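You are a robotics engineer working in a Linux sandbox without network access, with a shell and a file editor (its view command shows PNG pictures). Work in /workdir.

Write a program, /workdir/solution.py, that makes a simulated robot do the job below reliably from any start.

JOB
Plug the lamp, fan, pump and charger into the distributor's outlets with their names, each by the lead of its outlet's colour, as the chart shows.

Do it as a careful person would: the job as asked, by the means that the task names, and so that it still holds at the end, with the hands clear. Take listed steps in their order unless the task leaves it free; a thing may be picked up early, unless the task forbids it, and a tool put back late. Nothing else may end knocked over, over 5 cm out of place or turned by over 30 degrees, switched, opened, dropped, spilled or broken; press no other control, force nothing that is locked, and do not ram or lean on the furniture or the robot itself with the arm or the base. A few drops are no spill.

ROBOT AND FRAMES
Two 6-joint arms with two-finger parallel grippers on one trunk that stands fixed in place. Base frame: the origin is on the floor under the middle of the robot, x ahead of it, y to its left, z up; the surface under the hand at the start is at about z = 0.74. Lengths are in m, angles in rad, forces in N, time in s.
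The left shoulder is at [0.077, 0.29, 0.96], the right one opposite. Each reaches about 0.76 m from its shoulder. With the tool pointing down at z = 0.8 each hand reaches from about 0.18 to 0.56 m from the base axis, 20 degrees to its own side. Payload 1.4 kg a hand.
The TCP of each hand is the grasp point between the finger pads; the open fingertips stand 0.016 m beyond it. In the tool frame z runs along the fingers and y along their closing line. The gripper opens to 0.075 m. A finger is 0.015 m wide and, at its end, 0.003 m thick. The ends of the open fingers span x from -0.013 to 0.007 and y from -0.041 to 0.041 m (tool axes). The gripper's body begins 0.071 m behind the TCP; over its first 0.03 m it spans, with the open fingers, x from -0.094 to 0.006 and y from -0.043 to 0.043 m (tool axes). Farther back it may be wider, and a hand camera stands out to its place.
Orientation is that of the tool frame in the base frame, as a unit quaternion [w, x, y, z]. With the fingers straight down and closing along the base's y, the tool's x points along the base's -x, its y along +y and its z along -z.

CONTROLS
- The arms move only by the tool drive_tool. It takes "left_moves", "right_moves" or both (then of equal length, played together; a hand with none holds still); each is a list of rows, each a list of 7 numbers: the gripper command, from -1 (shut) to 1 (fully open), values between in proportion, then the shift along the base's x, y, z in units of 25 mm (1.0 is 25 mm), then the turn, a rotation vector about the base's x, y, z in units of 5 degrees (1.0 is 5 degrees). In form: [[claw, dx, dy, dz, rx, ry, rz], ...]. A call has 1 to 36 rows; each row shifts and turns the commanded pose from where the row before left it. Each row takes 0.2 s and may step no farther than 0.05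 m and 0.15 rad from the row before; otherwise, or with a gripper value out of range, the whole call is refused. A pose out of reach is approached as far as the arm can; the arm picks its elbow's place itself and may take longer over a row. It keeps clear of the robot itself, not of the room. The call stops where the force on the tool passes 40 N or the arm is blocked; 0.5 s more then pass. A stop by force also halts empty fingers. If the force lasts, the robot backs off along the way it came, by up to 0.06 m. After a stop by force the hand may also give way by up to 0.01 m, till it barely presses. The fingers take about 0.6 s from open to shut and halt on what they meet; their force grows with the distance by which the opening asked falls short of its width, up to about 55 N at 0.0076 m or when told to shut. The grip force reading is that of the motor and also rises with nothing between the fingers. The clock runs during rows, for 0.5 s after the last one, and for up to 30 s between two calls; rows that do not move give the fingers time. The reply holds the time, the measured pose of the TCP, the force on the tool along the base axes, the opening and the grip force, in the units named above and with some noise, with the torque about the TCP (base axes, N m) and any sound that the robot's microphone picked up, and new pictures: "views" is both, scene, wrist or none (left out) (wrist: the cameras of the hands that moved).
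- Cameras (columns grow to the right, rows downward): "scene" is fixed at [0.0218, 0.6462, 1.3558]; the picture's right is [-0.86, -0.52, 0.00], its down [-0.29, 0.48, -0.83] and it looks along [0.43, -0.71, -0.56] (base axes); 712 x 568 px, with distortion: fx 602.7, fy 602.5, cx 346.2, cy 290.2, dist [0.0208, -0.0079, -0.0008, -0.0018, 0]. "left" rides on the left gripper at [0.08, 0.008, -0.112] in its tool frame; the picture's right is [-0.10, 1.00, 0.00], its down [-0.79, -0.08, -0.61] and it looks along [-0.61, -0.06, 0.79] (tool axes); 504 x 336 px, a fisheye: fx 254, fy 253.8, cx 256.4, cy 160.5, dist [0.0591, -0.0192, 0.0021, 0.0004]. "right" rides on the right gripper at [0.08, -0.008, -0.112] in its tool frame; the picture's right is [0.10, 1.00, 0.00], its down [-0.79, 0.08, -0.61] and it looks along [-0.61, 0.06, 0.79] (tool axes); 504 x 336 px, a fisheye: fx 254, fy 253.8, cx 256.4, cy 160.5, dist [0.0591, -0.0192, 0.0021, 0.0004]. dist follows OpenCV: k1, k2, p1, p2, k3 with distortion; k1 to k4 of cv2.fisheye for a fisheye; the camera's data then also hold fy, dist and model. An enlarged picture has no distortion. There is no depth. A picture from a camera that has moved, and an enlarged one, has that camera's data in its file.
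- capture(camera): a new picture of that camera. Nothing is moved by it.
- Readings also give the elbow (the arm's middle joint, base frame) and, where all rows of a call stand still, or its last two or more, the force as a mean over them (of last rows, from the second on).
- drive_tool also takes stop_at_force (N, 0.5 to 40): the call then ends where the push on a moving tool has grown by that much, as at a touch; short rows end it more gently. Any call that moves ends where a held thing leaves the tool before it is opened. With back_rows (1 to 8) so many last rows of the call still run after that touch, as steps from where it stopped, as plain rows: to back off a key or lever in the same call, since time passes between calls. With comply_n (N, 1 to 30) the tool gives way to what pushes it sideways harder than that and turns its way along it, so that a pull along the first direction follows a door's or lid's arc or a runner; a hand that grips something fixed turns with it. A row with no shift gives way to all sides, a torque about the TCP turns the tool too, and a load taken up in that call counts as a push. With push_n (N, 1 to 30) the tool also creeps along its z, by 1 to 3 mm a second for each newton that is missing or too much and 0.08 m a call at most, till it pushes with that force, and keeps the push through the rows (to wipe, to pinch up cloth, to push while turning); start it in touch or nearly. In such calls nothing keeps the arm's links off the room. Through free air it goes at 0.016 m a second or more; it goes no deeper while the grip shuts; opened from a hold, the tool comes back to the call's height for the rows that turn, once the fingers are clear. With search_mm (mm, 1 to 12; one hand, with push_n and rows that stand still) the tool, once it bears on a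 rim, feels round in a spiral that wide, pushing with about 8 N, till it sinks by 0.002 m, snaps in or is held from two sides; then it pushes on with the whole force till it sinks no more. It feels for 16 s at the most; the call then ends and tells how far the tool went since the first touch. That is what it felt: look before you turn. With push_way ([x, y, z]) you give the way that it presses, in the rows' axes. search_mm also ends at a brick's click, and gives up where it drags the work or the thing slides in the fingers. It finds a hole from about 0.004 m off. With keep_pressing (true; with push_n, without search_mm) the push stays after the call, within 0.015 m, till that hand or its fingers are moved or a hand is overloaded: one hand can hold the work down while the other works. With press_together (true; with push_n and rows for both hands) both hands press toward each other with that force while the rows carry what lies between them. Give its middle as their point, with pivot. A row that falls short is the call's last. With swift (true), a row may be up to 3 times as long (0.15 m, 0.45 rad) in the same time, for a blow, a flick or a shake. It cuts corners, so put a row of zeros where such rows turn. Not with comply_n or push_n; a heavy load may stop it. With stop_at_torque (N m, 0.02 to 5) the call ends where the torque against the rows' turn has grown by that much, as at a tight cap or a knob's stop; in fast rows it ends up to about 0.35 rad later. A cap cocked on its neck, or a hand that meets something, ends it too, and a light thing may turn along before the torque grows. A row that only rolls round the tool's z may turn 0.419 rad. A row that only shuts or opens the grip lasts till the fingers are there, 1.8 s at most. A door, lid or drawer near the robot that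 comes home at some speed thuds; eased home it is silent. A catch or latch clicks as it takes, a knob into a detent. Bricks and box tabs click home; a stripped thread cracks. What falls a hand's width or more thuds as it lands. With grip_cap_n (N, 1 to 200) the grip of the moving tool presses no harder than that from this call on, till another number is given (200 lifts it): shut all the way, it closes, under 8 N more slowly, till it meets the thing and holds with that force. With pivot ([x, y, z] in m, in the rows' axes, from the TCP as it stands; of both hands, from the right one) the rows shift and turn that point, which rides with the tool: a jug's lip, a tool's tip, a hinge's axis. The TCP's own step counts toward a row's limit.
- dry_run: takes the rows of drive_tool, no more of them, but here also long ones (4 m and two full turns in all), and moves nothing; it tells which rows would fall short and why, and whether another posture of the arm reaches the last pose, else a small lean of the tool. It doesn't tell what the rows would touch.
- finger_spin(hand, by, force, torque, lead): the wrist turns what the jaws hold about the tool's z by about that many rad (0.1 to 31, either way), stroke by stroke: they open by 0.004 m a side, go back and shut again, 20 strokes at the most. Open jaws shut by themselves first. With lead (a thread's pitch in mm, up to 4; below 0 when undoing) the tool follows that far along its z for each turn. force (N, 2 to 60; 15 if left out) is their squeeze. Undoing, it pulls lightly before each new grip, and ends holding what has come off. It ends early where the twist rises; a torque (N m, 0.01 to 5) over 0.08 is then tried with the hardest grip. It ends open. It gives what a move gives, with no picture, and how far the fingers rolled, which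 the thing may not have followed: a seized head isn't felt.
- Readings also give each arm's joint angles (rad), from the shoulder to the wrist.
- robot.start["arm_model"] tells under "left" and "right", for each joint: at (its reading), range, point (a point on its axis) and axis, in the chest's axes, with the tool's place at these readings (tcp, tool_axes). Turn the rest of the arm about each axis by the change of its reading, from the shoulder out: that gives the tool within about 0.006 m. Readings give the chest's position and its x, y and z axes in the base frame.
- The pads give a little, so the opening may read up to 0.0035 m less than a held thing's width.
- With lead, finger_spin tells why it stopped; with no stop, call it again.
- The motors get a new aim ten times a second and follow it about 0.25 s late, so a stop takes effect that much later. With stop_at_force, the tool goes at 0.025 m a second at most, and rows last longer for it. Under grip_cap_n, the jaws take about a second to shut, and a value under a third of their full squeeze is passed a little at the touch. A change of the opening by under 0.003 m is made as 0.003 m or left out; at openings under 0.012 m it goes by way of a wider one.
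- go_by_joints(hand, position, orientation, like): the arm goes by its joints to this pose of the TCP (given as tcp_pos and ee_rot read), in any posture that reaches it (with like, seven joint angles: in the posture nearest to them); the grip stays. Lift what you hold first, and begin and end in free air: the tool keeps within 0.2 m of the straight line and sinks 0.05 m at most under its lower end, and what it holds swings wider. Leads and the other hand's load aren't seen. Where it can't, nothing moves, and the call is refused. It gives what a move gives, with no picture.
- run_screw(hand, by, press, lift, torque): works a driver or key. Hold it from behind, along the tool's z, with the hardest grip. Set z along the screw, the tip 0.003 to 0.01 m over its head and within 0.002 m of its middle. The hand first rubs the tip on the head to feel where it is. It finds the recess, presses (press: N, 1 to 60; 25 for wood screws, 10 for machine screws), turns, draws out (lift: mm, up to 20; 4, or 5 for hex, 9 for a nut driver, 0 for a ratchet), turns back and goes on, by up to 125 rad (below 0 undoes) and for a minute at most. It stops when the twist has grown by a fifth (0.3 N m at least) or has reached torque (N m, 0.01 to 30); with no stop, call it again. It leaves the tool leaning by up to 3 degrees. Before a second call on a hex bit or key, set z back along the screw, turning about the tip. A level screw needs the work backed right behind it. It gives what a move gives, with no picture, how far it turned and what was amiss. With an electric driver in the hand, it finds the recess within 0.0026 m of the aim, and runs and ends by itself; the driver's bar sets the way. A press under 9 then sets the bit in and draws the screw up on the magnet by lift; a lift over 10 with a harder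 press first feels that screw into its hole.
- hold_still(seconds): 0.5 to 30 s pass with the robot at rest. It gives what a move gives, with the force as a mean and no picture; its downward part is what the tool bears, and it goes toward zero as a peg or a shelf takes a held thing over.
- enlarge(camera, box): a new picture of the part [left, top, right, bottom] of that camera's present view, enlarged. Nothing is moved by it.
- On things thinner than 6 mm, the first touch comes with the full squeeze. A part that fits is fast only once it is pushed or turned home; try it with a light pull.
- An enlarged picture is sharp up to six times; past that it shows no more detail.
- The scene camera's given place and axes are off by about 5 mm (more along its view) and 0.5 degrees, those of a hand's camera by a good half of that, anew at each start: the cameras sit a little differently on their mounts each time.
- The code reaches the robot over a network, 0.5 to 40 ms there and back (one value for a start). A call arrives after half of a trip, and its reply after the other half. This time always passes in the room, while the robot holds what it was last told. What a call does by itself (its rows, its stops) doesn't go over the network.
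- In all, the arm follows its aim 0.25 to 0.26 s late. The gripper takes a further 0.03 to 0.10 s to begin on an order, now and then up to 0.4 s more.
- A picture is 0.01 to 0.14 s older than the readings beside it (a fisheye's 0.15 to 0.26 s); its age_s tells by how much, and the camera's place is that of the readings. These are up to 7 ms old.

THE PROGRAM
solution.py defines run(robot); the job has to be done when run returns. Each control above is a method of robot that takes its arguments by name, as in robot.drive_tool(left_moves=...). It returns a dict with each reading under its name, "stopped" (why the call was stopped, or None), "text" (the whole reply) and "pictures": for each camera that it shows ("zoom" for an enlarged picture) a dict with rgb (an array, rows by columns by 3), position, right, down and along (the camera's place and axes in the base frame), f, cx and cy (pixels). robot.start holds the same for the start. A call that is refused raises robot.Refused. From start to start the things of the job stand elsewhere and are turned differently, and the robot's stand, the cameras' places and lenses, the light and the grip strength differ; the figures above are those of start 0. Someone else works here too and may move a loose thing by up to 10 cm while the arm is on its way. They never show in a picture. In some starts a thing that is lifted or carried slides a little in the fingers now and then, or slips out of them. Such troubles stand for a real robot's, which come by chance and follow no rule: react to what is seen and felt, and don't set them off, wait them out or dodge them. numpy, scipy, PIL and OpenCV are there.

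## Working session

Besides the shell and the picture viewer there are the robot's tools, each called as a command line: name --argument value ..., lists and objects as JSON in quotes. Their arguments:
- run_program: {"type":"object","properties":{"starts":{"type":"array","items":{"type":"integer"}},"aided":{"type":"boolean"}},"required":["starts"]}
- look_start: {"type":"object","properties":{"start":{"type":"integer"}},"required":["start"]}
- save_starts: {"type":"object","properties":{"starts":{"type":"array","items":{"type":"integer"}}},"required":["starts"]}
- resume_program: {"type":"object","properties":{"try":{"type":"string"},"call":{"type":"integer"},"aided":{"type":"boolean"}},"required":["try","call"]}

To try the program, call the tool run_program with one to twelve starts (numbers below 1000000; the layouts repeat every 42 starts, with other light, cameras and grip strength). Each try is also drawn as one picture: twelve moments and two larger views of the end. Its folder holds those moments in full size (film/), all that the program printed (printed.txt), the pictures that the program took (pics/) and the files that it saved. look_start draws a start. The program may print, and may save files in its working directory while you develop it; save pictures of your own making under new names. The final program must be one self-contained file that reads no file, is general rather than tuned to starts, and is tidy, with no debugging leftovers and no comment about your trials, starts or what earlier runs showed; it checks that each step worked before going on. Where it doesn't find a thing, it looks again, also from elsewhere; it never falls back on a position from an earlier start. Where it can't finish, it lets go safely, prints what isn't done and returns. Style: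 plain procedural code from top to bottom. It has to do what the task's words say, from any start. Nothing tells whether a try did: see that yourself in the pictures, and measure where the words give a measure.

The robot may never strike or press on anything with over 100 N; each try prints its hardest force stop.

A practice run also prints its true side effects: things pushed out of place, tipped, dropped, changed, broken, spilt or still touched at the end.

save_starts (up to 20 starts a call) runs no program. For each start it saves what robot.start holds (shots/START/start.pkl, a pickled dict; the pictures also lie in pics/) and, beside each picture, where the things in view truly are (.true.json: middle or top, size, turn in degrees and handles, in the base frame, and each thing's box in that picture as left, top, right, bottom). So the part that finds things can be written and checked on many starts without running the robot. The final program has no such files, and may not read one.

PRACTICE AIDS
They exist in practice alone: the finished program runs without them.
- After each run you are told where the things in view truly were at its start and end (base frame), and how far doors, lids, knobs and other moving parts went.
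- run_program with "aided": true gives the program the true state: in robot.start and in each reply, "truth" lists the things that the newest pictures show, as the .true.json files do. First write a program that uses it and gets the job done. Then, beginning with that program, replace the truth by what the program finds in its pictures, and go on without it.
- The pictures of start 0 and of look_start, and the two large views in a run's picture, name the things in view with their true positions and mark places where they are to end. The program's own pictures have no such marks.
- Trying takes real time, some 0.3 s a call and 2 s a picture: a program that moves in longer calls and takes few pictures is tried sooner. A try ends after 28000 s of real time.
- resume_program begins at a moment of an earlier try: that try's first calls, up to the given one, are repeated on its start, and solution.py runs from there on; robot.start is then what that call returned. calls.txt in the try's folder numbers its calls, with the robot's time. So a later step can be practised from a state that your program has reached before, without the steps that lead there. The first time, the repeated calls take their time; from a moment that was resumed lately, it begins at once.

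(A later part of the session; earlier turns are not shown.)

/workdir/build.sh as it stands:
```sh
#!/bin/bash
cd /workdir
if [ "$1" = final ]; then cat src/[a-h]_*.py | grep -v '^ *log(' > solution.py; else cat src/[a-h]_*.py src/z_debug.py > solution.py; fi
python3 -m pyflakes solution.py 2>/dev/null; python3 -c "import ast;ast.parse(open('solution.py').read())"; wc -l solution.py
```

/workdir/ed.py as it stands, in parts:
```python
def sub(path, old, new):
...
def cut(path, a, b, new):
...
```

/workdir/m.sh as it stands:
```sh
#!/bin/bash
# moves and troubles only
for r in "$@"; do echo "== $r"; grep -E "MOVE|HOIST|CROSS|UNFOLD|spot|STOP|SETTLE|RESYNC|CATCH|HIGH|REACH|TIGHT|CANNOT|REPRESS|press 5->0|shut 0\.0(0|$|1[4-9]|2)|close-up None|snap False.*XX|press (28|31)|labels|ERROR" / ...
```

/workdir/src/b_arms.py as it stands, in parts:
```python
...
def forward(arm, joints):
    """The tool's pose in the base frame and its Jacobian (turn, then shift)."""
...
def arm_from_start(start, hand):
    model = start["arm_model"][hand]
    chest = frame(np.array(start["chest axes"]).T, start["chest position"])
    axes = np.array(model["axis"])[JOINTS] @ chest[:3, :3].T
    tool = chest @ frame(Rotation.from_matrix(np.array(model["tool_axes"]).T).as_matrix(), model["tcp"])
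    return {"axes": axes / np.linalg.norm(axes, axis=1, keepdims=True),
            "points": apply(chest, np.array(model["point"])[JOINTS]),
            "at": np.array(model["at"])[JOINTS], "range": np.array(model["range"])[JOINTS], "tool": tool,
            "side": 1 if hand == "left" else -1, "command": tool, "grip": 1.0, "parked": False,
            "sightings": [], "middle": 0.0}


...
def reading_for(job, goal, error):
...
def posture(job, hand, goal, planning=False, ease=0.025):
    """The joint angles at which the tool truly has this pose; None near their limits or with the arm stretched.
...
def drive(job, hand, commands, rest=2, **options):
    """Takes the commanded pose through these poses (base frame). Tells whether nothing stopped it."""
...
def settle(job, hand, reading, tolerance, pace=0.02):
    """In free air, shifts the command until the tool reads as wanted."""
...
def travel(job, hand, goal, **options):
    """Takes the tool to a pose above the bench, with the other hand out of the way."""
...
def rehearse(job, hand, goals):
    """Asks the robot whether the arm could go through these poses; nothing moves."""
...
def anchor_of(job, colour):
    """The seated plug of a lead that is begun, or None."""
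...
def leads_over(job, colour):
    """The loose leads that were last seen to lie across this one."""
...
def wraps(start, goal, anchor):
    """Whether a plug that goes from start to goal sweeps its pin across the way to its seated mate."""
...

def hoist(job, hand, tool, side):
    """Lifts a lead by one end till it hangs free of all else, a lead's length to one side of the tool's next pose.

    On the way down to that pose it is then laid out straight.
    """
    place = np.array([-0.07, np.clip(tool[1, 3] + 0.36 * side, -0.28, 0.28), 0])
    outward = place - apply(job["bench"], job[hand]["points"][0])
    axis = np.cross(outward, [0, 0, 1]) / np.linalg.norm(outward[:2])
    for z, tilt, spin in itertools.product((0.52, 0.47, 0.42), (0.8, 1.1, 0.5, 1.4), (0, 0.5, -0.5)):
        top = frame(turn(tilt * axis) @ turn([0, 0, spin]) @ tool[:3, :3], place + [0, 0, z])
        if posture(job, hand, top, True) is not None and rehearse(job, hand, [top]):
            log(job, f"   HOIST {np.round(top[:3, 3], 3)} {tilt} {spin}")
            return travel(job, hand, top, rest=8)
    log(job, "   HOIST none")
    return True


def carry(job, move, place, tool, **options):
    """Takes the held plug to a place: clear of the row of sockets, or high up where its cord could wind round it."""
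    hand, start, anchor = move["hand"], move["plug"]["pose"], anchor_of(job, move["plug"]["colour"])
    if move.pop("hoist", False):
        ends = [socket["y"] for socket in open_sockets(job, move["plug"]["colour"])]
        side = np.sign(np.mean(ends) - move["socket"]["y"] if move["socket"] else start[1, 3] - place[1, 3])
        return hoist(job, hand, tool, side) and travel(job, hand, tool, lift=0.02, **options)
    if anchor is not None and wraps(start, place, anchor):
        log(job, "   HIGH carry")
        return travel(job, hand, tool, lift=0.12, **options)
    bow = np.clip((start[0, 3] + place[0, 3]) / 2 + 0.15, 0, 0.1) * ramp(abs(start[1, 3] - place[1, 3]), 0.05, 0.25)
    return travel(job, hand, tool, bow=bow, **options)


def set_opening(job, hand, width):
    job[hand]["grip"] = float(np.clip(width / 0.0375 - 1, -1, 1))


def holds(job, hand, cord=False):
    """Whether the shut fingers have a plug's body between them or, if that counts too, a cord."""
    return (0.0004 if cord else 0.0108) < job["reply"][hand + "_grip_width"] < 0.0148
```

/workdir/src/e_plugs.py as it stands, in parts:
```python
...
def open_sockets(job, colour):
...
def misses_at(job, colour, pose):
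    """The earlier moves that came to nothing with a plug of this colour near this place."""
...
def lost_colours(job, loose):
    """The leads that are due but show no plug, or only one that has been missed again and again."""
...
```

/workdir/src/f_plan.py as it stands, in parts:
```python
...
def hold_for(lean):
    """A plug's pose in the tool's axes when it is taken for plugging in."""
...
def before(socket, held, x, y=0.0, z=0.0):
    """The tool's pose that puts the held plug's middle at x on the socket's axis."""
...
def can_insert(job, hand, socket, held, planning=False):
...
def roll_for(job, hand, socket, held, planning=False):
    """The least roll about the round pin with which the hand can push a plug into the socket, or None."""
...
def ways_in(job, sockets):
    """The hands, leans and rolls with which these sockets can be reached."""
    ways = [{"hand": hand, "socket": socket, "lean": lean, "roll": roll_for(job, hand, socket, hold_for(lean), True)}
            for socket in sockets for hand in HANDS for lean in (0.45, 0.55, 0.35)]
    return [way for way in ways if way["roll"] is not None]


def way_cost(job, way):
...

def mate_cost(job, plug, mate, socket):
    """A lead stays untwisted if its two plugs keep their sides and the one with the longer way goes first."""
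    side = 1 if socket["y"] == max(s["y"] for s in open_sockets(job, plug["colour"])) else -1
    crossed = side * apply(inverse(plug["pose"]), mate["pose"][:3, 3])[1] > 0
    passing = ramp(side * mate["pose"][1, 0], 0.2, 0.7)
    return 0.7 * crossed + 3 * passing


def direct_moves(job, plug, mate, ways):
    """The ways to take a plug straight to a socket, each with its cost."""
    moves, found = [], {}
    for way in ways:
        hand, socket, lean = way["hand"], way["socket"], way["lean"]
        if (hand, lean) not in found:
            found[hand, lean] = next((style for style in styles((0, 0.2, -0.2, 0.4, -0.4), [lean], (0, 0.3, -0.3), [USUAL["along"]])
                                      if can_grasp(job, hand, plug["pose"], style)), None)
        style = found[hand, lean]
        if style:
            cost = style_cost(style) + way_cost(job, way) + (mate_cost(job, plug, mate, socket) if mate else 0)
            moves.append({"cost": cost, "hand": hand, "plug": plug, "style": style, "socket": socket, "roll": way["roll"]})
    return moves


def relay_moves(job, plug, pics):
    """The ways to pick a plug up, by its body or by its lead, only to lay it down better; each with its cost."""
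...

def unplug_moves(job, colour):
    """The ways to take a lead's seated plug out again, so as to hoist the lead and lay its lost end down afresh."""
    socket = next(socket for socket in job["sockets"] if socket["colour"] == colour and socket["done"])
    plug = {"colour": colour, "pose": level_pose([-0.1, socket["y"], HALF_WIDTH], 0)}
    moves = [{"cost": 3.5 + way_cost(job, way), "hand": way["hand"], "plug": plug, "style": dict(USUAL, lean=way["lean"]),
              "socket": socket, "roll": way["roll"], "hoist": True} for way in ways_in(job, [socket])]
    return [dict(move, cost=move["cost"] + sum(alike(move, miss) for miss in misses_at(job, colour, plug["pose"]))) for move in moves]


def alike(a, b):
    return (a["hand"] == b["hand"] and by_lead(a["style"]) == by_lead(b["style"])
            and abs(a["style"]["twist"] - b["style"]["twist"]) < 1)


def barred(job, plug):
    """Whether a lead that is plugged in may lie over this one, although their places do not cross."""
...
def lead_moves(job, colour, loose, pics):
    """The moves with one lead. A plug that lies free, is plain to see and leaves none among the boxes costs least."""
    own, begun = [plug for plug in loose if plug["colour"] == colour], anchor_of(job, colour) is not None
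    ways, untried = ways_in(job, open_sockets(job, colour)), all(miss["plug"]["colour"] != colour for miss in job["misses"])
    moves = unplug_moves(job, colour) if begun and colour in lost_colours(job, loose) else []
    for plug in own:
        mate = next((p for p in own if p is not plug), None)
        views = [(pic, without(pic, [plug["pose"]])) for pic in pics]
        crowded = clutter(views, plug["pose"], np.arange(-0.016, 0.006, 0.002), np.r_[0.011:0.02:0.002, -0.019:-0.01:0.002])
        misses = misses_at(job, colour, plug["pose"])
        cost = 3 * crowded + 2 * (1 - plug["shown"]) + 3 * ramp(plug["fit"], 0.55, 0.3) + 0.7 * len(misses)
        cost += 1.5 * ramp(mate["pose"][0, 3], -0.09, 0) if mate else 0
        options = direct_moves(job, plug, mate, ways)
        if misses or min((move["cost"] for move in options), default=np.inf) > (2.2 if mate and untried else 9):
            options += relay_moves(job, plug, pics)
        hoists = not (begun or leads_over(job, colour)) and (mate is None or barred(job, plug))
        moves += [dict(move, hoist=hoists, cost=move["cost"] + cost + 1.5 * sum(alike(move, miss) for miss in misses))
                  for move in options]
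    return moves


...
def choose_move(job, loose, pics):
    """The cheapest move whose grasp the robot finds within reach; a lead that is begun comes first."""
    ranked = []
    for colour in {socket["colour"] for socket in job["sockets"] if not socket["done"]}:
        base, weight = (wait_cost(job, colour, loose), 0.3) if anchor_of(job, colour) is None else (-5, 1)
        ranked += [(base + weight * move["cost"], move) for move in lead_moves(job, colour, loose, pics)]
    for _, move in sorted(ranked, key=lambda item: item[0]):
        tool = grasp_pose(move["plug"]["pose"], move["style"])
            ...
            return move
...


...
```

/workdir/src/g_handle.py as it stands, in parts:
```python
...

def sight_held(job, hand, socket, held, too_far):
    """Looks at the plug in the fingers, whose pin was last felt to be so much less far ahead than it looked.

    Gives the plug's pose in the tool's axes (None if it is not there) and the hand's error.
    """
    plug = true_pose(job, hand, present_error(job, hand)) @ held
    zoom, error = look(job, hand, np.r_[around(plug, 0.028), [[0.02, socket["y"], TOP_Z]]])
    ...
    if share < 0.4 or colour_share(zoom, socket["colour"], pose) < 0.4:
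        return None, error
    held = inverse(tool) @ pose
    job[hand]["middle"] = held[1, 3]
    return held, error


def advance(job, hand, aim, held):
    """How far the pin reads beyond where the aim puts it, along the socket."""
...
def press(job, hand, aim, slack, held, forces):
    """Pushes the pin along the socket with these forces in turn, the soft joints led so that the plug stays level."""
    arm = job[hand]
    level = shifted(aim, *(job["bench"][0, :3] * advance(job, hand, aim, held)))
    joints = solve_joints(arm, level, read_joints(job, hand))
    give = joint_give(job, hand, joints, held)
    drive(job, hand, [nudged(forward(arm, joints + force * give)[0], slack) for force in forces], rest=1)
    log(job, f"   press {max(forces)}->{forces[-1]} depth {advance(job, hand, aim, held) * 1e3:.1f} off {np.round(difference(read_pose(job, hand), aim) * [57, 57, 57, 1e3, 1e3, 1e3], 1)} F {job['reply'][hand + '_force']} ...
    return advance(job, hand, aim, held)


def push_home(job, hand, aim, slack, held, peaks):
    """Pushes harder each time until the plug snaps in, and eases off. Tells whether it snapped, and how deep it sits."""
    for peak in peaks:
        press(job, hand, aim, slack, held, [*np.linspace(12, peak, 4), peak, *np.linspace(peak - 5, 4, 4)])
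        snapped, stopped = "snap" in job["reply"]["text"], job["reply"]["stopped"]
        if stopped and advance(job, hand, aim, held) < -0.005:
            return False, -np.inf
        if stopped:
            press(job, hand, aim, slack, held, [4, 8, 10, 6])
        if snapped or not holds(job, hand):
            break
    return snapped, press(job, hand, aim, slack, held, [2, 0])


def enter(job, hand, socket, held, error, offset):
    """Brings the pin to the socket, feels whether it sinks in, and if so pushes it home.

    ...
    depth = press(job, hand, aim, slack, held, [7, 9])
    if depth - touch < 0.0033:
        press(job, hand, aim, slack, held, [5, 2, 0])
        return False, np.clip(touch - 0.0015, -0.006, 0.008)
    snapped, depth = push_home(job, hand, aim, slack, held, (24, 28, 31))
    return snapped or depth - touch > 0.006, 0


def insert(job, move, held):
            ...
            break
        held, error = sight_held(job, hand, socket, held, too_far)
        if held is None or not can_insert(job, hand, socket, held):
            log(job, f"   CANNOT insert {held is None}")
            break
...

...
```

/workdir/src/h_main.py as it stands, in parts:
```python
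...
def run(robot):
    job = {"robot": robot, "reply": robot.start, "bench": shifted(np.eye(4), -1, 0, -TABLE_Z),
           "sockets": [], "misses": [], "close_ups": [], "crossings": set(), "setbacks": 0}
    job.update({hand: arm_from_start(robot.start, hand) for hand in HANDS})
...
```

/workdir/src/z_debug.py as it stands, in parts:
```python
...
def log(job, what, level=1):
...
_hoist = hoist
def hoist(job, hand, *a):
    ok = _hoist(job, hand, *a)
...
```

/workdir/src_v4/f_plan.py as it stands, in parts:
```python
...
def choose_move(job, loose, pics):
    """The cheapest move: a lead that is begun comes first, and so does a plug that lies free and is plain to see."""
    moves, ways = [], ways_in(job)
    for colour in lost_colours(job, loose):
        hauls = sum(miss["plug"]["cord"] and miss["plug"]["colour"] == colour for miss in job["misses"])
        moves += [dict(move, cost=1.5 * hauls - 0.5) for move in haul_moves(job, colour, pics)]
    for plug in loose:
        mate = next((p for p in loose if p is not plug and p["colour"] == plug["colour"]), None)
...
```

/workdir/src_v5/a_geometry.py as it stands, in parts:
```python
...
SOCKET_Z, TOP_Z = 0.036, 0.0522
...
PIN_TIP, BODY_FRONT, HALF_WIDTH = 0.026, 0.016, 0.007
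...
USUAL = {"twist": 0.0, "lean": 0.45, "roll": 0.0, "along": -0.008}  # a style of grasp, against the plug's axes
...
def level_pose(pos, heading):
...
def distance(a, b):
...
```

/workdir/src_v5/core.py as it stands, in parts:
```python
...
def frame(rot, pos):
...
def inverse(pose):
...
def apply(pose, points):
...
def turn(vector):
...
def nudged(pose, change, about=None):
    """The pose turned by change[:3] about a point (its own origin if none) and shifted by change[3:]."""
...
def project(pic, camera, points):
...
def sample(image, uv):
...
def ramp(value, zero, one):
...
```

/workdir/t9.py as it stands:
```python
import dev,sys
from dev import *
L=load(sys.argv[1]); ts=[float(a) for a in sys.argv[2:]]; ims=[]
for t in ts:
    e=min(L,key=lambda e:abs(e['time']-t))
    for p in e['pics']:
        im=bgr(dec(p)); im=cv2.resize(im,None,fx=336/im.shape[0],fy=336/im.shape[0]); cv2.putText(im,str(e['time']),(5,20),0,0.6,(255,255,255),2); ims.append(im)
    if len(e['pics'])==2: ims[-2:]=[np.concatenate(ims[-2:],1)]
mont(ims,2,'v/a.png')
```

View /workdir/v/a.png

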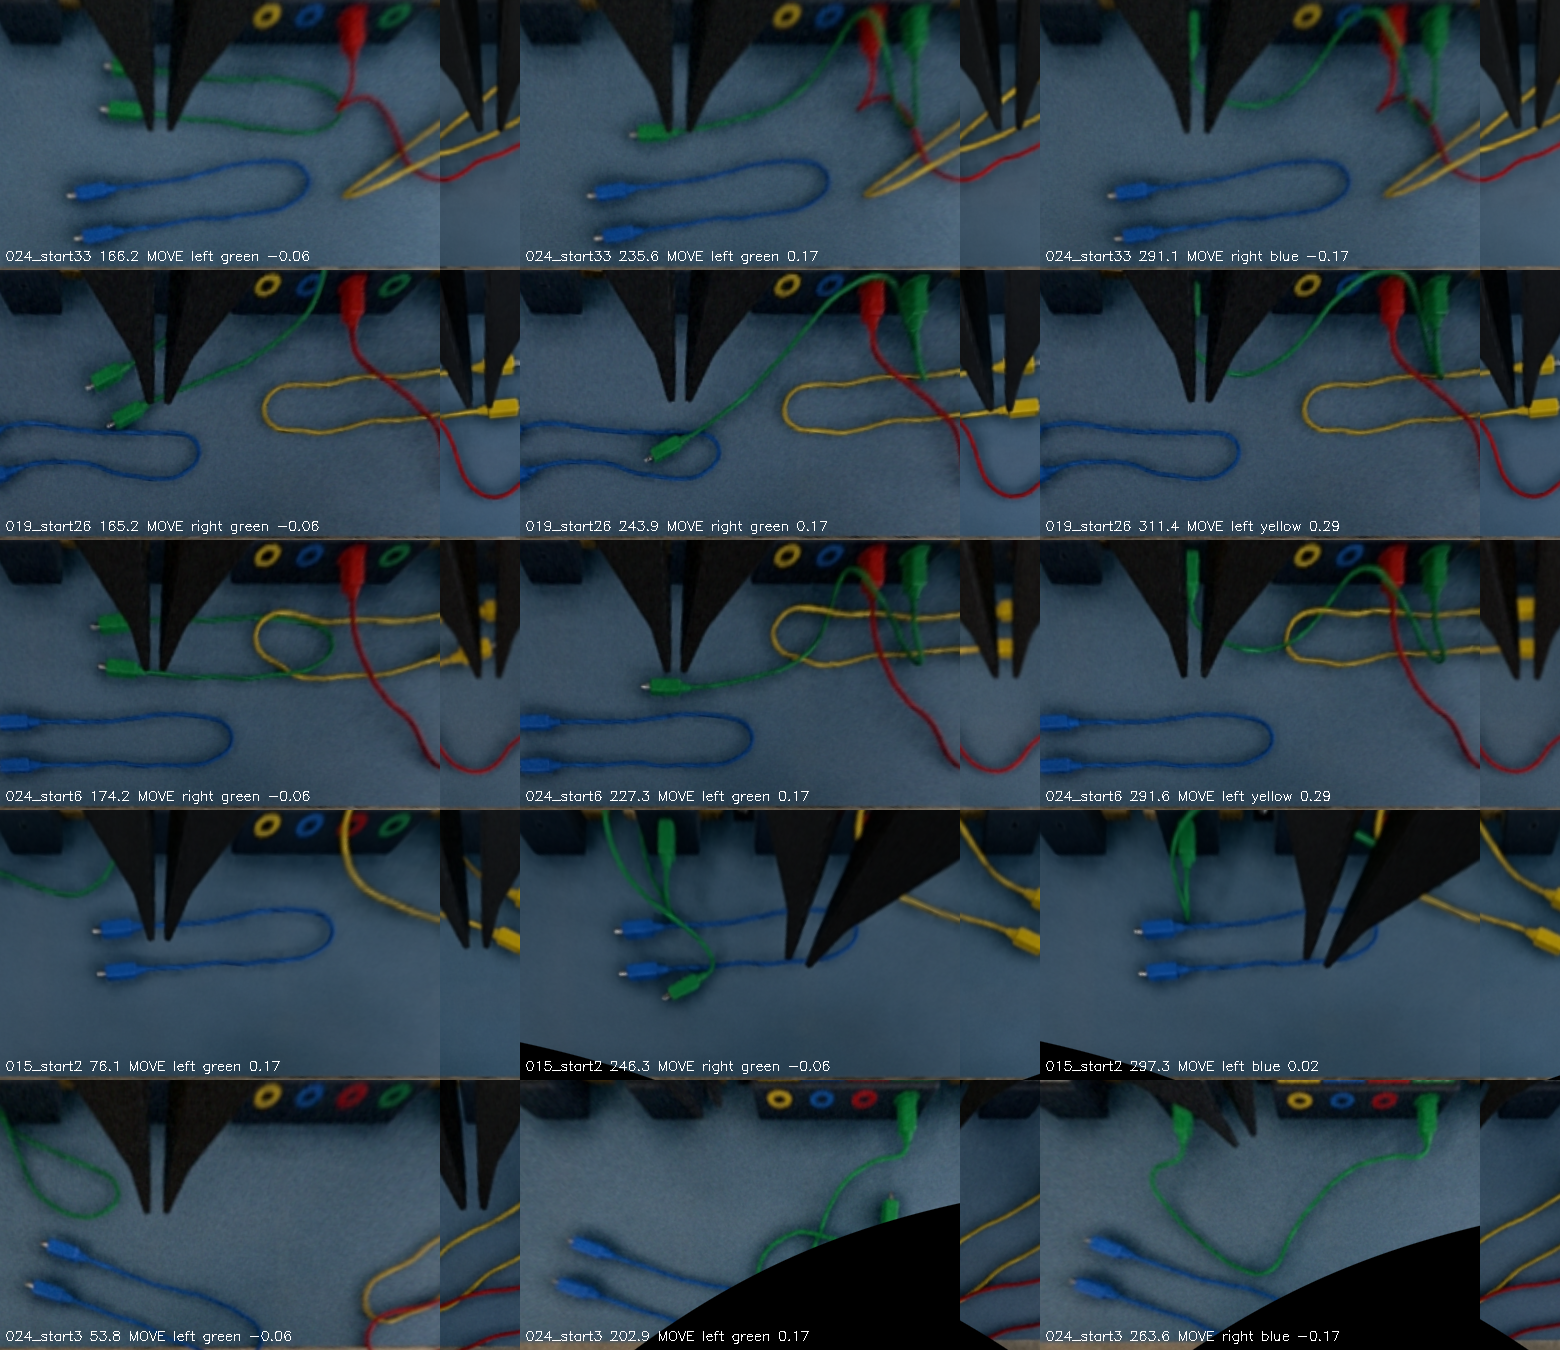

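```bash
cd /workdir && awk '$1>=539 && $1<=800' runs/024_start13/log.txt | grep -v "score\|locate\|survey" | cut -c1-150; rm -f v/*.png; python3 t9.py 024_start13 548 580 606 650 708 790
```

```text
 539.5 MOVE right yellow (-91.9,-136.0,10.0 h-111.4 p1.7) -> 0.06 style [0.4, 0.45, 0.0, -0.008] roll 0 cost 1.23
 543.8    close-up (-94.6,-141.1,11.3 h-100.0 p-24.3) fit 0.51 TRUE [0.39, -0.227, 0.754] yaw 95.0 tilt 63
 543.8    grip swept 3.7 opening 0.036 higher True
 548.4    close-up (-93.4,-138.0,13.1 h-99.5 p-26.0) fit 0.69 TRUE [0.39, -0.227, 0.754] yaw 95.0 tilt 63
 548.4    grip swept 1.6 opening 0.036 higher True
 555.4    down miss [-1.8  0.3 -0.2]
 556.9    shut 0.0026
 570.3 MOVE left yellow (-103.5,-137.0,6.1 h-101.6 p-4.2) -> 0.06 style [0.0, 0.45, 0.3, -0.008] roll 0 cost 2.47
 577.5    close-up (-106.3,-135.7,10.5 h-99.9 p-5.5) fit 0.46 TRUE [0.38, -0.225, 0.752] yaw 81.0 tilt 70
 577.5    grip swept 3.1 opening 0.03 higher True
 582.3    close-up (-106.6,-138.1,12.2 h-99.9 p-18.0) fit 0.49 TRUE [0.38, -0.225, 0.752] yaw 81.0 tilt 70
 582.3    grip swept 2.6 opening 0.025 higher True
 596.7 MOVE right yellow (-106.6,-138.1,12.2 h-99.9 p-18.0) -> 0.06 style [0.0, 0.45, 0.0, -0.008] roll 0 cost 5.12
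 604.9    close-up (-105.1,-136.2,8.4 h-98.6 p-4.1) fit 0.61 TRUE [0.38, -0.225, 0.752] yaw 81.0 tilt 70
 604.9    grip swept 2.9 opening 0.021 higher 0
 641.6 MOVE left yellow (-105.1,-136.2,8.4 h-98.6 p-4.1) -> 0.06 style [0.0, 0.45, 0.3, -0.008] roll 0 cost 5.57
 655.0    close-up (-106.0,-137.3,12.0 h-99.7 p-18.9) fit 0.55 TRUE [0.38, -0.225, 0.752] yaw 81.0 tilt 70
 655.0    grip swept 2.8 opening 0.025 higher 0
 696.0 MOVE right yellow (-106.0,-137.3,12.0 h-99.7 p-18.9) -> None style [3.142, 0.45, 0.0, 0.0] roll None cost 7.08
 706.6    close-up (-105.5,-134.5,11.5 h-98.3 p-14.4) fit 0.73 TRUE [0.38, -0.225, 0.752] yaw 81.0 tilt 70
 706.6    grip swept 1.1 opening 0.021 higher True
 711.0    close-up (-105.5,-134.7,11.2 h-97.6 p-10.4) fit 0.70 TRUE [0.38, -0.225, 0.752] yaw 81.0 tilt 70
 711.0    grip swept 0.6 opening 0.021 higher 0
 717.1    down miss [-1.8 -0.6 -1.1]
 718.6    shut 0.0132
 720.4    spot (-140.0,210.0,7.0 h-45.8 p0.0)
 725.2    CATCH UP right [ 0.144  0.007  0.048 -0.03   0.05   0.007] []
 782.3 MOVE right yellow (-117.2,-120.4,7.1 h-78.6 p0.4) -> 0.06 style [0.0, 0.45, 0.0, -0.008] roll 0 cost 4.79
 786.5    close-up (-117.4,-127.0,13.3 h-75.6 p-15.1) fit 0.79 TRUE [0.367, -0.215, 0.754] yaw 35.0 tilt 75
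 786.5    grip swept 0.0 opening 0.03 higher 0
 790.8    close-up (-117.0,-127.3,12.0 h-75.6 p-13.6) fit 0.88 TRUE [0.367, -0.215, 0.754] yaw 35.0 tilt 75
 790.8    grip swept 0.0 opening 0.03 higher 0
 796.8    down miss [ 0.3 -0.3 -0.2]
 798.3    shut 0.018
```

View /workdir/v/a.png

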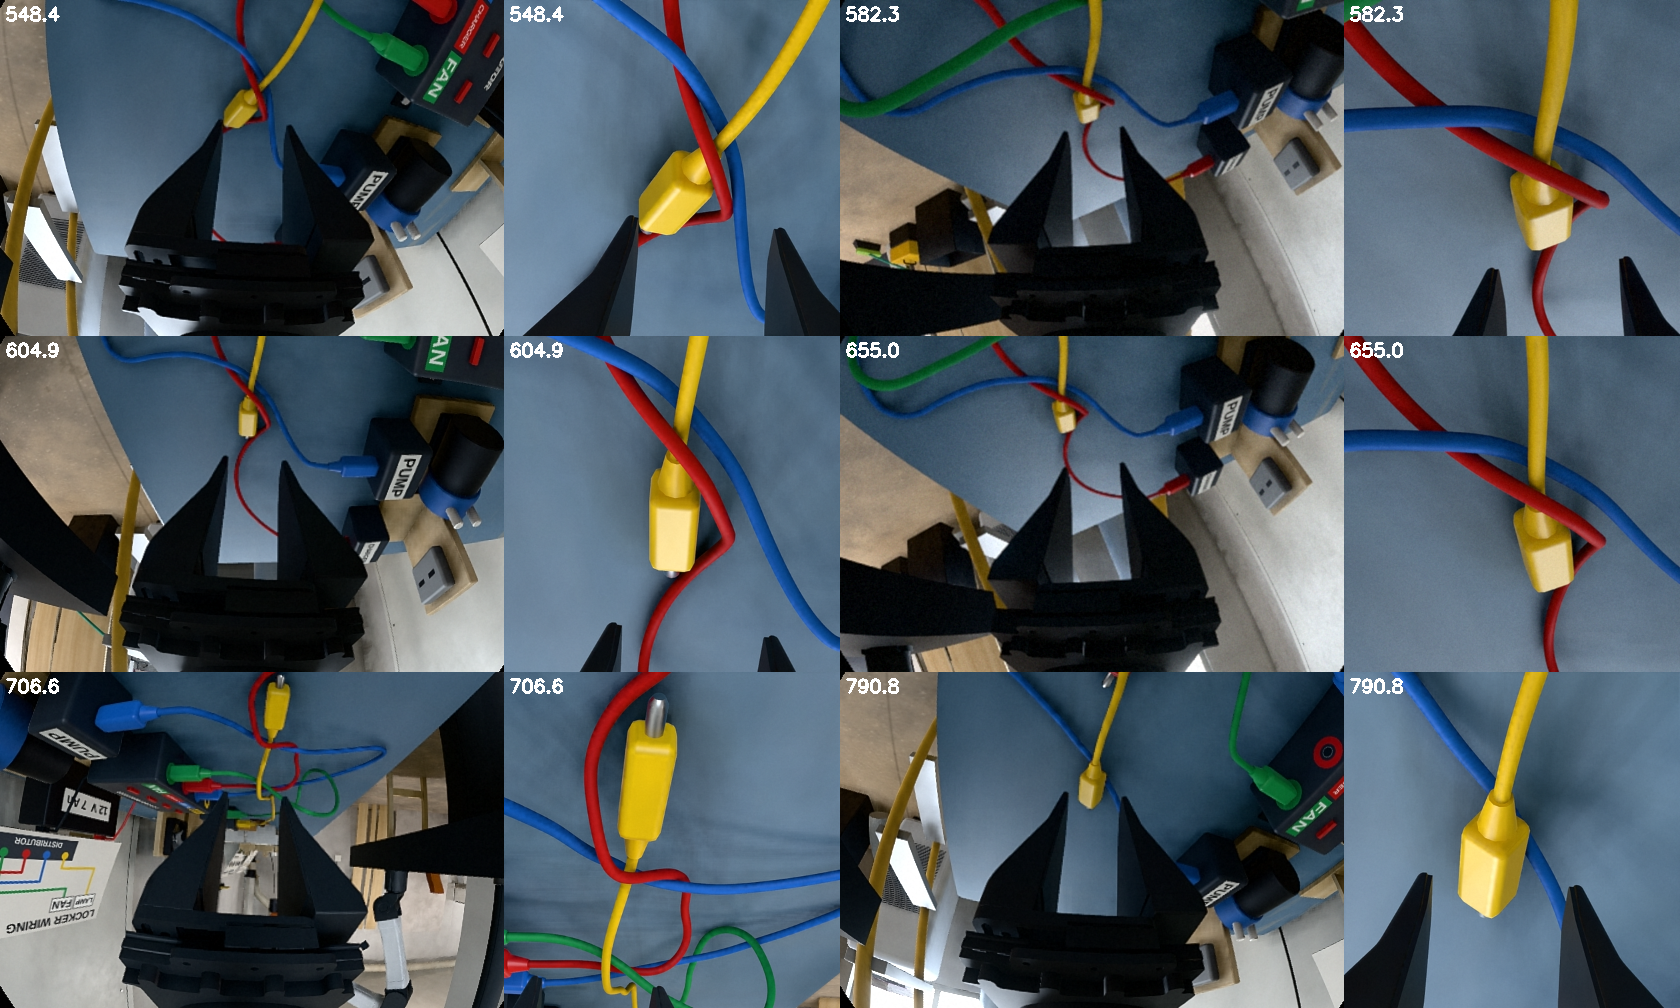

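```bash
cd /workdir && cp -r src src_v6 && cat ed.py | head -20 && python3 - <<'E'
from ed import *
# hoist: free end to the clear side
cut(B,'def hoist(job','def set_opening','''def hoist(job, hand, tool, side):
    """Lifts a lead by one end till it hangs free of all else, a lead's length to one side of the tool's next pose.

    On the way down to that pose it is then laid out straight.
    """
    for most, z, tilt, spin in itertools.product((0.35, 0.27), (0.52, 0.47), (0.8, 1.1, 0.5, 1.4), (0, 0.5, -0.5)):
        place = np.array([-0.1, np.clip(tool[1, 3] + 0.36 * side, -0.27, most), z])
        axis = np.cross(place - apply(job["bench"], job[hand]["points"][0]), [0, 0, 1])
        top = frame(turn(tilt * axis / np.linalg.norm(axis)) @ turn([0, 0, spin]) @ tool[:3, :3], place)
        if posture(job, hand, top, True) is not None and rehearse(job, hand, [top]):
            log(job, f"   HOIST {np.round(top[:3, 3], 3)} {tilt} {spin}")
            return travel(job, hand, top, rest=8)
    log(job, "   HOIST none")
    return True


def draw_out(job, move, place, tool):
    """The tool's pose at which a begun lead is drawn out straight, so that no fold of it stays before an open socket.

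    None if there is no such socket between its two, or if the lead is straight as it is.
    """
    hand, anchor = move["hand"], anchor_of(job, move["plug"]["colour"])
    if anchor is None or not move["socket"] or distance(move["plug"]["pose"], anchor) > 0.33:
        return None
    if not any((s["y"] - anchor[1, 3]) * (s["y"] - move["socket"]["y"]) < 0 and not s["done"] for s in job["sockets"]):
        return None
    side = np.sign(place[1, 3] - anchor[1, 3])
    for (x, aside), heading in itertools.product(((-0.17, 0.32), (-0.13, 0.34), (-0.2, 0.28), (-0.13, 0.3)), (0.6, 1.0, 0.2)):
        shift = [x, anchor[1, 3] + side * aside, 0.12] - place[:3, 3]
        pose = nudged(tool, np.r_[0, 0, side * heading, shift], place[:3, 3])
        if posture(job, hand, pose, True) is not None and rehearse(job, hand, [pose, tool]):
            log(job, f"   DRAW OUT {x} {aside} {heading}")
            return pose
    log(job, "   DRAW OUT none")
    return None


def carry(job, move, place, tool, **options):
    """Takes the held plug to a place: clear of the row of sockets, or high up where its cord could wind round it."""
    hand, start, anchor = move["hand"], move["plug"]["pose"], anchor_of(job, move["plug"]["colour"])
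    if move.pop("hoist", False):
        ends = [socket["y"] for socket in open_sockets(job, move["plug"]["colour"])]
        side = np.sign(np.mean(ends) - move["socket"]["y"] if move["socket"] else start[1, 3] - place[1, 3])
        return hoist(job, hand, tool, side) and travel(job, hand, tool, lift=0.02, **options)
    lift = 0.12 if anchor is not None and wraps(start, place, anchor) else 0
    log(job, "   HIGH carry" * bool(lift))
    bow = np.clip((start[0, 3] + place[0, 3]) / 2 + 0.15, 0, 0.1) * ramp(abs(start[1, 3] - place[1, 3]), 0.05, 0.25)
    straight = draw_out(job, move, place, tool)
    if straight is not None:
        return travel(job, hand, straight, lift=lift) and travel(job, hand, tool, **options)
    return travel(job, hand, tool, bow=0 if lift else bow, lift=lift, **options)


''')
sub(F,'''    ways = [{"hand": hand, "socket": socket, "lean": lean, "roll": roll_for(job, hand, socket, hold_for(lean), True)}
            for socket in sockets for hand in HANDS for lean in (0.45, 0.55, 0.35)]
''','''    ways = []
    for socket, hand, lean in itertools.product(sockets, HANDS, (0.45, 0.55, 0.35)):
        emptied = dict(job, sockets=[s for s in job["sockets"] if s is not socket])
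        ways.append({"hand": hand, "socket": socket, "lean": lean, "roll": roll_for(emptied, hand, socket, hold_for(lean), True)})
''')
cut(F,'def mate_cost','def direct_moves','''def order_cost(job, plug, mate, socket, hoists):
    """A lead stays untwisted if its two plugs keep their sides and the one with the longer way goes first.

    A hoisted lead goes to its right socket first, so that its free end comes down on the left, where there is room.
    """
    side = 1 if socket["y"] > min(s["y"] for s in open_sockets(job, plug["colour"])) else -1
    crossed = mate is not None and side * apply(inverse(plug["pose"]), mate["pose"][:3, 3])[1] > 0
    passing = 0 if mate is None else ramp(side * mate["pose"][1, 0], 0.2, 0.7)
    return 0.7 * crossed + (1.5 * (side > 0) if hoists else 3 * passing)


''')
sub(F,'def direct_moves(job, plug, mate, ways):','def direct_moves(job, plug, mate, ways, hoists):')
sub(F,'(mate_cost(job, plug, mate, socket) if mate else 0)','order_cost(job, plug, mate, socket, hoists)')
cut(F,'def unplug_moves','def alike','''def unplug_moves(job, socket):
    """The ways to take a seated plug out and put it in again, so as to lay its lead afresh."""
    plug = {"colour": socket["colour"], "pose": level_pose([-0.1, socket["y"], HALF_WIDTH], 0)}
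    moves = [{"cost": 3.5 + way_cost(job, way), "hand": way["hand"], "plug": plug, "style": dict(USUAL, lean=way["lean"]),
              "socket": socket, "roll": way["roll"], "hoist": bool(open_sockets(job, socket["colour"]))}
             for way in ways_in(job, [socket])]
    misses = misses_at(job, socket["colour"], plug["pose"])
    return [dict(move, cost=move["cost"] + sum(alike(move, miss) for miss in misses)) for move in moves]


''')
sub(F,'''    moves = unplug_moves(job, colour) if begun and colour in lost_colours(job, loose) else []
''','''    moves = [move for socket in job["sockets"] if socket["done"] and socket["colour"] == colour
             and colour in lost_colours(job, loose) for move in unplug_moves(job, socket)]
''')
sub(F,'''        options = direct_moves(job, plug, mate, ways)
''','''        hoists = not (begun or leads_over(job, colour)) and (mate is None or barred(job, plug))
        options = direct_moves(job, plug, mate, ways, hoists)
''')
sub(F,'''            options += relay_moves(job, plug, pics)
        hoists = not (begun or leads_over(job, colour)) and (mate is None or barred(job, plug))
''','''            options += relay_moves(job, plug, pics)
''')
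sub(F,'''    """The cheapest move whose grasp the robot finds within reach; a lead that is begun comes first."""
    ranked = []
''','''    """The cheapest move whose grasp is within reach. A lead that hides a socket comes first, then one that is begun."""
    ranked = [(move["cost"] - 20, move) for socket in job["sockets"] if socket.pop("in the way", False) and socket["done"]
              for move in unplug_moves(job, socket)]
''')
# blocked sockets
sub(G,'''def sight_held(''','''def note_cord_across(job, pic, socket):
    """Tells whether a lead that is plugged in lies across the socket's face, and if so notes its nearer end."""
    across = np.linspace(-0.008, 0.008, 17)
    face = np.array([[[-0.002, socket["y"] + y, SOCKET_Z + z] for y in across for z in across]])
    shares = sample(pic["maps"], project(pic, pic["camera"], face))[0].mean(0)
    ends = [s for s in job["sockets"] if shares[s["colour"]] > 0.12 and not open_sockets(job, s["colour"])]
    if ends:
        log(job, f"   ACROSS {np.round(shares, 2)}")
        min(ends, key=lambda end: abs(end["y"] - socket["y"]))["in the way"] = True
    return bool(ends)


def sight_held(''')
sub(G,'''    Gives the plug's pose in the tool's axes (None if it is not there) and the hand's error.
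    """
    plug = true''','''    Gives the plug's pose in the tool's axes (None if it is not there), the picture and the hand's error.
    """
    plug = true''')
sub(G,'''        return None, error
    held = inverse(tool) @ pose
    job[hand]["middle"] = held[1, 3]
    return held, error''','''        return None, zoom, error
    held = inverse(tool) @ pose
    job[hand]["middle"] = held[1, 3]
    return held, zoom, error''')
sub(G,'''        held, error = sight_held(job, hand, socket, held, too_far)
        if held is None or not can_insert(job, hand, socket, held):
''','''        held, zoom, error = sight_held(job, hand, socket, held, too_far)
        hidden = len(socket["failures"]) % 3 < 2 and note_cord_across(job, zoom, socket)
        if hidden or held is None or not can_insert(job, hand, socket, held):
''')
sub(G,'''    drive(job, hand, [nudged(forward(arm, joints + force * give)[0], slack) for force in forces], rest=1)
''','''    drive(job, hand, [nudged(forward(arm, joints + force * give)[0], slack) for force in forces], rest=1)
    arm["snapped"] |= "snap" in job["reply"]["text"]
''')
cut(G,'def push_home','def enter','''def push_home(job, hand, aim, slack, held, peaks):
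    """Pushes harder each time until the plug snaps in, and eases off. Tells whether it snapped."""
    for peak in peaks:
        press(job, hand, aim, slack, held, [*np.linspace(12, peak, 4), peak, *np.linspace(peak - 5, 4, 4)])
        if job["reply"]["stopped"]:
            if advance(job, hand, aim, held) < -0.005:
                return False
            press(job, hand, aim, slack, held, [4, 8, 10, 6])
        if job[hand]["snapped"] or not holds(job, hand):
            break
    press(job, hand, aim, slack, held, [2, 0])
    return job[hand]["snapped"]


''')
sub(G,'''    arm = job[hand]
    if not settle(job, hand, reading_for(job, before(socket, held, -0.037''','''    arm = job[hand]
    arm["snapped"] = False
    if not settle(job, hand, reading_for(job, before(socket, held, -0.037''')
sub(G,'''    if depth - touch < 0.0033:''','''    if depth - touch < 0.0033 and not arm["snapped"]:''')
sub(G,'''    snapped, depth = push_home(job, hand, aim, slack, held, (24, 28, 31))
    return snapped or depth - touch > 0.006, 0''','''    return push_home(job, hand, aim, slack, held, (24, 28, 31)), 0''')
sub(B,'"sightings": [], "middle": 0.0}','"sightings": [], "middle": 0.0, "snapped": False}')
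E
sed -i 's/CROSS|UNFOLD/CROSS|DRAW|UNFOLD/' m.sh; ./build.sh; grep -n "^2[0-9][0-9] \|^1[0-9][0-9] " runs/024_start33/calls.txt | awk '$2>215 && $2<237' | head -20; awk '$2>343 && $2<358' runs/024_start33/calls.txt
```

```text
def sub(path, old, new):
    s=open(path).read()
    assert s.count(old)==1, (path, old, s.count(old))
    open(path,'w').write(s.replace(old,new))
A,B,C,D,E,F,G,H=['src/'+n for n in 'a_geometry.py b_arms.py c_locate.py d_station.py e_plugs.py f_plan.py g_handle.py h_main.py'.split()]
def cut(path, a, b, new):
    s=open(path).read(); i=s.index(a); j=s.index(b,i) if b else len(s)
    open(path,'w').write(s[:i]+new+s[j:])
1730 solution.py
159:159 215.4 s drive_tool
160:160 216.5 s drive_tool
161:161 217.8 s drive_tool
162:162 218.2 s enlarge
163:163 221.1 s drive_tool
164:164 223.8 s drive_tool
165:165 226.7 s drive_tool
166:166 235.6 s drive_tool
167:167 235.7 s dry_run
241 344.1 s drive_tool
242 347.0 s drive_tool
243 349.8 s drive_tool
244 356.7 s drive_tool
245 356.8 s dry_run
```

resume_program --try "024_start33" --call 241 --aided true

```text
start 33: the program crashed; ended at 371 s after 11 calls; force stops 0; side effects: none; picture: runs/025_start33/film.png
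truly, at the start (base frame, m): yellow lead middle [0.355, -0.106, 0.744]; yellow plug middle [0.408, -0.23, 0.747], turned -150.0 degrees; yellow plug middle [0.444, -0.204, 0.747], turned -150.0 degrees; green lead middle [0.424, 0.074, 0.743]; green plug middle [0.412, 0.206, 0.747], turned -5.0 degrees; green plug middle [0.457, 0.203, 0.747], turned -5.0 degrees; blue lead middle [0.327, 0.108, 0.743]; blue plug middle [0.283, 0.233, 0.747], turned 9.0 degrees; blue plug middle [0.328, 0.24, 0.747], turned 9.0 degrees; red lead middle [0.324, -0.12, 0.745]; red plug middle [0.31, -0.26, 0.747], turned 179.0 degrees; red plug middle [0.332, -0.241, 0.747], turned 170.0 degrees; walnut wedge middle [0.457, 0.455, 0.751], turned 0.0 degrees
truly, at the end (base frame, m): yellow lead middle [0.365, -0.107, 0.755]; yellow plug middle [0.424, -0.228, 0.747], turned -50.0 degrees; yellow plug middle [0.457, -0.195, 0.747], turned -151.0 degrees; green lead middle [0.434, 0.035, 0.766]; green plug middle [0.469, 0.18, 0.776], turned 135.0 degrees; green plug middle [0.469, -0.05, 0.776], turned -90.0 degrees; blue lead middle [0.345, -0.014, 0.754]; blue plug middle [0.298, 0.194, 0.747], turned 21.0 degrees; blue plug middle [0.469, -0.16, 0.776], turned -90.0 degrees; red lead middle [0.39, -0.128, 0.762]; red plug middle [0.469, -0.28, 0.776], turned -90.0 degrees; red plug middle [0.469, -0.01, 0.776], turned -90.0 degrees; walnut wedge middle [0.457, 0.455, 0.751], turned 0.0 degrees; walnut wedge middle [0.547, 0.455, 0.751], turned 0.0 degrees; white shelf strip middle [0.5, 0.53, 0.776], turned 0.0 degrees; step ladder middle [0.337, -0.714, 0.957], turned -90.0 degrees
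Traceback (most recent call last):
  File "solution.py", line 1685, in run
    plug_in_all(job)
    ~~~~~~~~~~~^^^^^
  File "solution.py", line 1724, in plug_in_all
    check_sockets(job)
    ~~~~~~~~~~~~~^^^^^
  File "solution.py", line 1657, in check_sockets
    way = min(ways_in(job, [socket]), key=lambda way: way_cost(job, way), default=None)
  File "solution.py", line 1657, in <lambda>
    way = min(ways_in(job, [socket]), key=lambda way: way_cost(job, way), default=None)
                                                      ~~~~~~~~^^^^^^^^^^
  File "solution.py", line 1163, in way_cost
    + 0.5 * abs(socket["y"] - 0.25 * job[hand]["side"]) + 2 * ((socket["y"], hand, lean) in job["tight"])
                                                                                            ~~~^^^^^^^^^
KeyError: 'tight'
```

```bash
cd /workdir && python3 - <<'E'
from ed import *
sub(H,'"crossings": set(), "setbacks": 0}','"crossings": set(), "tight": [], "setbacks": 0}')
E
./build.sh
```

```text
1730 solution.py
```

resume_program --try "024_start33" --call 241 --aided true

```text
start 33: the program ran to its end; ended at 739 s after 268 calls; force stops 0; side effects: none; picture: runs/026_start33/film.png
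truly, at the start (base frame, m): yellow lead middle [0.355, -0.106, 0.744]; yellow plug middle [0.408, -0.23, 0.747], turned -150.0 degrees; yellow plug middle [0.444, -0.204, 0.747], turned -150.0 degrees; green lead middle [0.424, 0.074, 0.743]; green plug middle [0.412, 0.206, 0.747], turned -5.0 degrees; green plug middle [0.457, 0.203, 0.747], turned -5.0 degrees; blue lead middle [0.327, 0.108, 0.743]; blue plug middle [0.283, 0.233, 0.747], turned 9.0 degrees; blue plug middle [0.328, 0.24, 0.747], turned 9.0 degrees; red lead middle [0.324, -0.12, 0.745]; red plug middle [0.31, -0.26, 0.747], turned 179.0 degrees; red plug middle [0.332, -0.241, 0.747], turned 170.0 degrees; walnut wedge middle [0.457, 0.455, 0.751], turned 0.0 degrees
truly, at the end (base frame, m): yellow lead middle [0.355, 0.18, 0.762]; yellow plug middle [0.469, 0.07, 0.776], turned 90.0 degrees; yellow plug middle [0.469, 0.3, 0.776], turned -164.0 degrees; green lead middle [0.426, 0.039, 0.757]; green plug middle [0.469, 0.18, 0.776], turned 43.0 degrees; green plug middle [0.469, -0.05, 0.776], turned -90.0 degrees; blue lead middle [0.362, -0.054, 0.774]; blue plug middle [0.469, 0.03, 0.776], turned 170.0 degrees; blue plug middle [0.469, -0.16, 0.776], turned -91.0 degrees; red lead middle [0.395, -0.125, 0.759]; red plug middle [0.469, -0.28, 0.776], turned -91.0 degrees; red plug middle [0.469, -0.01, 0.776], turned -90.0 degrees; step ladder middle [0.337, -0.714, 0.957], turned -90.0 degrees; walnut wedge middle [0.457, 0.455, 0.751], turned 0.0 degrees; oak guard rail middle [0.345, 0.62, 0.744], turned -90.0 degrees; white shelf strip middle [0.5, 0.53, 0.776], turned 0.0 degrees
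```

```bash
cd /workdir; ./m.sh $(ls runs | tail -1)
```

```text
== 026_start33
 344.1 RESYNC right [-0.007 -0.095 -0.031 0. 0.033 0.071]
 346.6 RESYNC left [-0.036 0.1 -0.599 0.111 -0.268 0.027]
 370.8 labels (0, 2, 3, 1) margin 0.89
 403.6 TIGHT []
 413.5 right blue (-186,185,6.4 h110) -> 0.02 c0.14
 446.8 ACROSS [0. 0.46 0. 0.29 0.01]
 446.8 CANNOT insert False
 449.6 spot (-110,30,7.0 h45)
 474.1 right green-UNPLUG (-100,-60,7.0 h0) -> -0.06 c3.60
 491.0 DRAW OUT -0.17 0.32 0.6
 533.5 right blue (-85,82,6.5 h85) -> 0.02 [0.0, 0.55, 0.0, -0.008] c1.21
 590.3 right yellow (-49,-228,6.4 h-59) -> 0.06 roll 0.2 c2.25
 605.9 HOIST [-0.1 0.27 0.52] 1.4 0
 651.9 left yellow (-95,101,6.8 h4) -> 0.29 c0.02
```

```bash
cd /workdir && rm -f v/*.png; python3 t27.py 026_start33; grep -E " socket " runs/026_start33/log.txt | tail -9 | cut -c1-90; ls runs/026_start33/film
```

```text
 695.0    socket 0.29 (-15.7,290.2,35.9 h0.1 p-0.7) share 0.86 fill 1.00 TRUE [0.469, 0.3,
 701.1    socket -0.29 (-16.8,-289.7,36.3 h-1.0 p0.3) share 0.97 fill 1.00 TRUE [0.469, -0
 703.8    socket -0.17 (-15.1,-169.1,36.2 h-1.0 p0.5) share 0.93 fill 1.00 TRUE [0.469, -0
 706.4    socket -0.06 (-15.4,-60.1,36.1 h0.1 p0.5) share 0.56 fill 1.00 TRUE [0.469, -0.0
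 708.6    socket -0.02 (-15.6,-20.1,36.0 h0.3 p-0.4) share 0.63 fill 1.00 TRUE [0.469, -0.
 716.7    socket 0.02 (-15.6,19.9,36.1 h-0.1 p0.3) share 0.51 fill 1.00 TRUE [0.469, 0.03,
 725.2    socket 0.06 (-16.0,60.0,36.4 h0.2 p-1.2) share 0.90 fill 1.00 TRUE [0.469, 0.07,
 733.0    socket 0.17 (-16.0,169.8,36.1 h0.7 p-0.5) share 0.95 fill 1.00 TRUE [0.469, 0.18
 735.7    socket 0.29 (-16.0,290.1,36.0 h0.2 p-0.3) share 0.96 fill 1.00 TRUE [0.469, 0.3,
00_341s.png
01_360s.png
02_400s.png
03_424s.png
04_447s.png
05_500s.png
06_527s.png
07_585s.png
08_615s.png
09_649s.png
10_721s.png
11_739s.png
```

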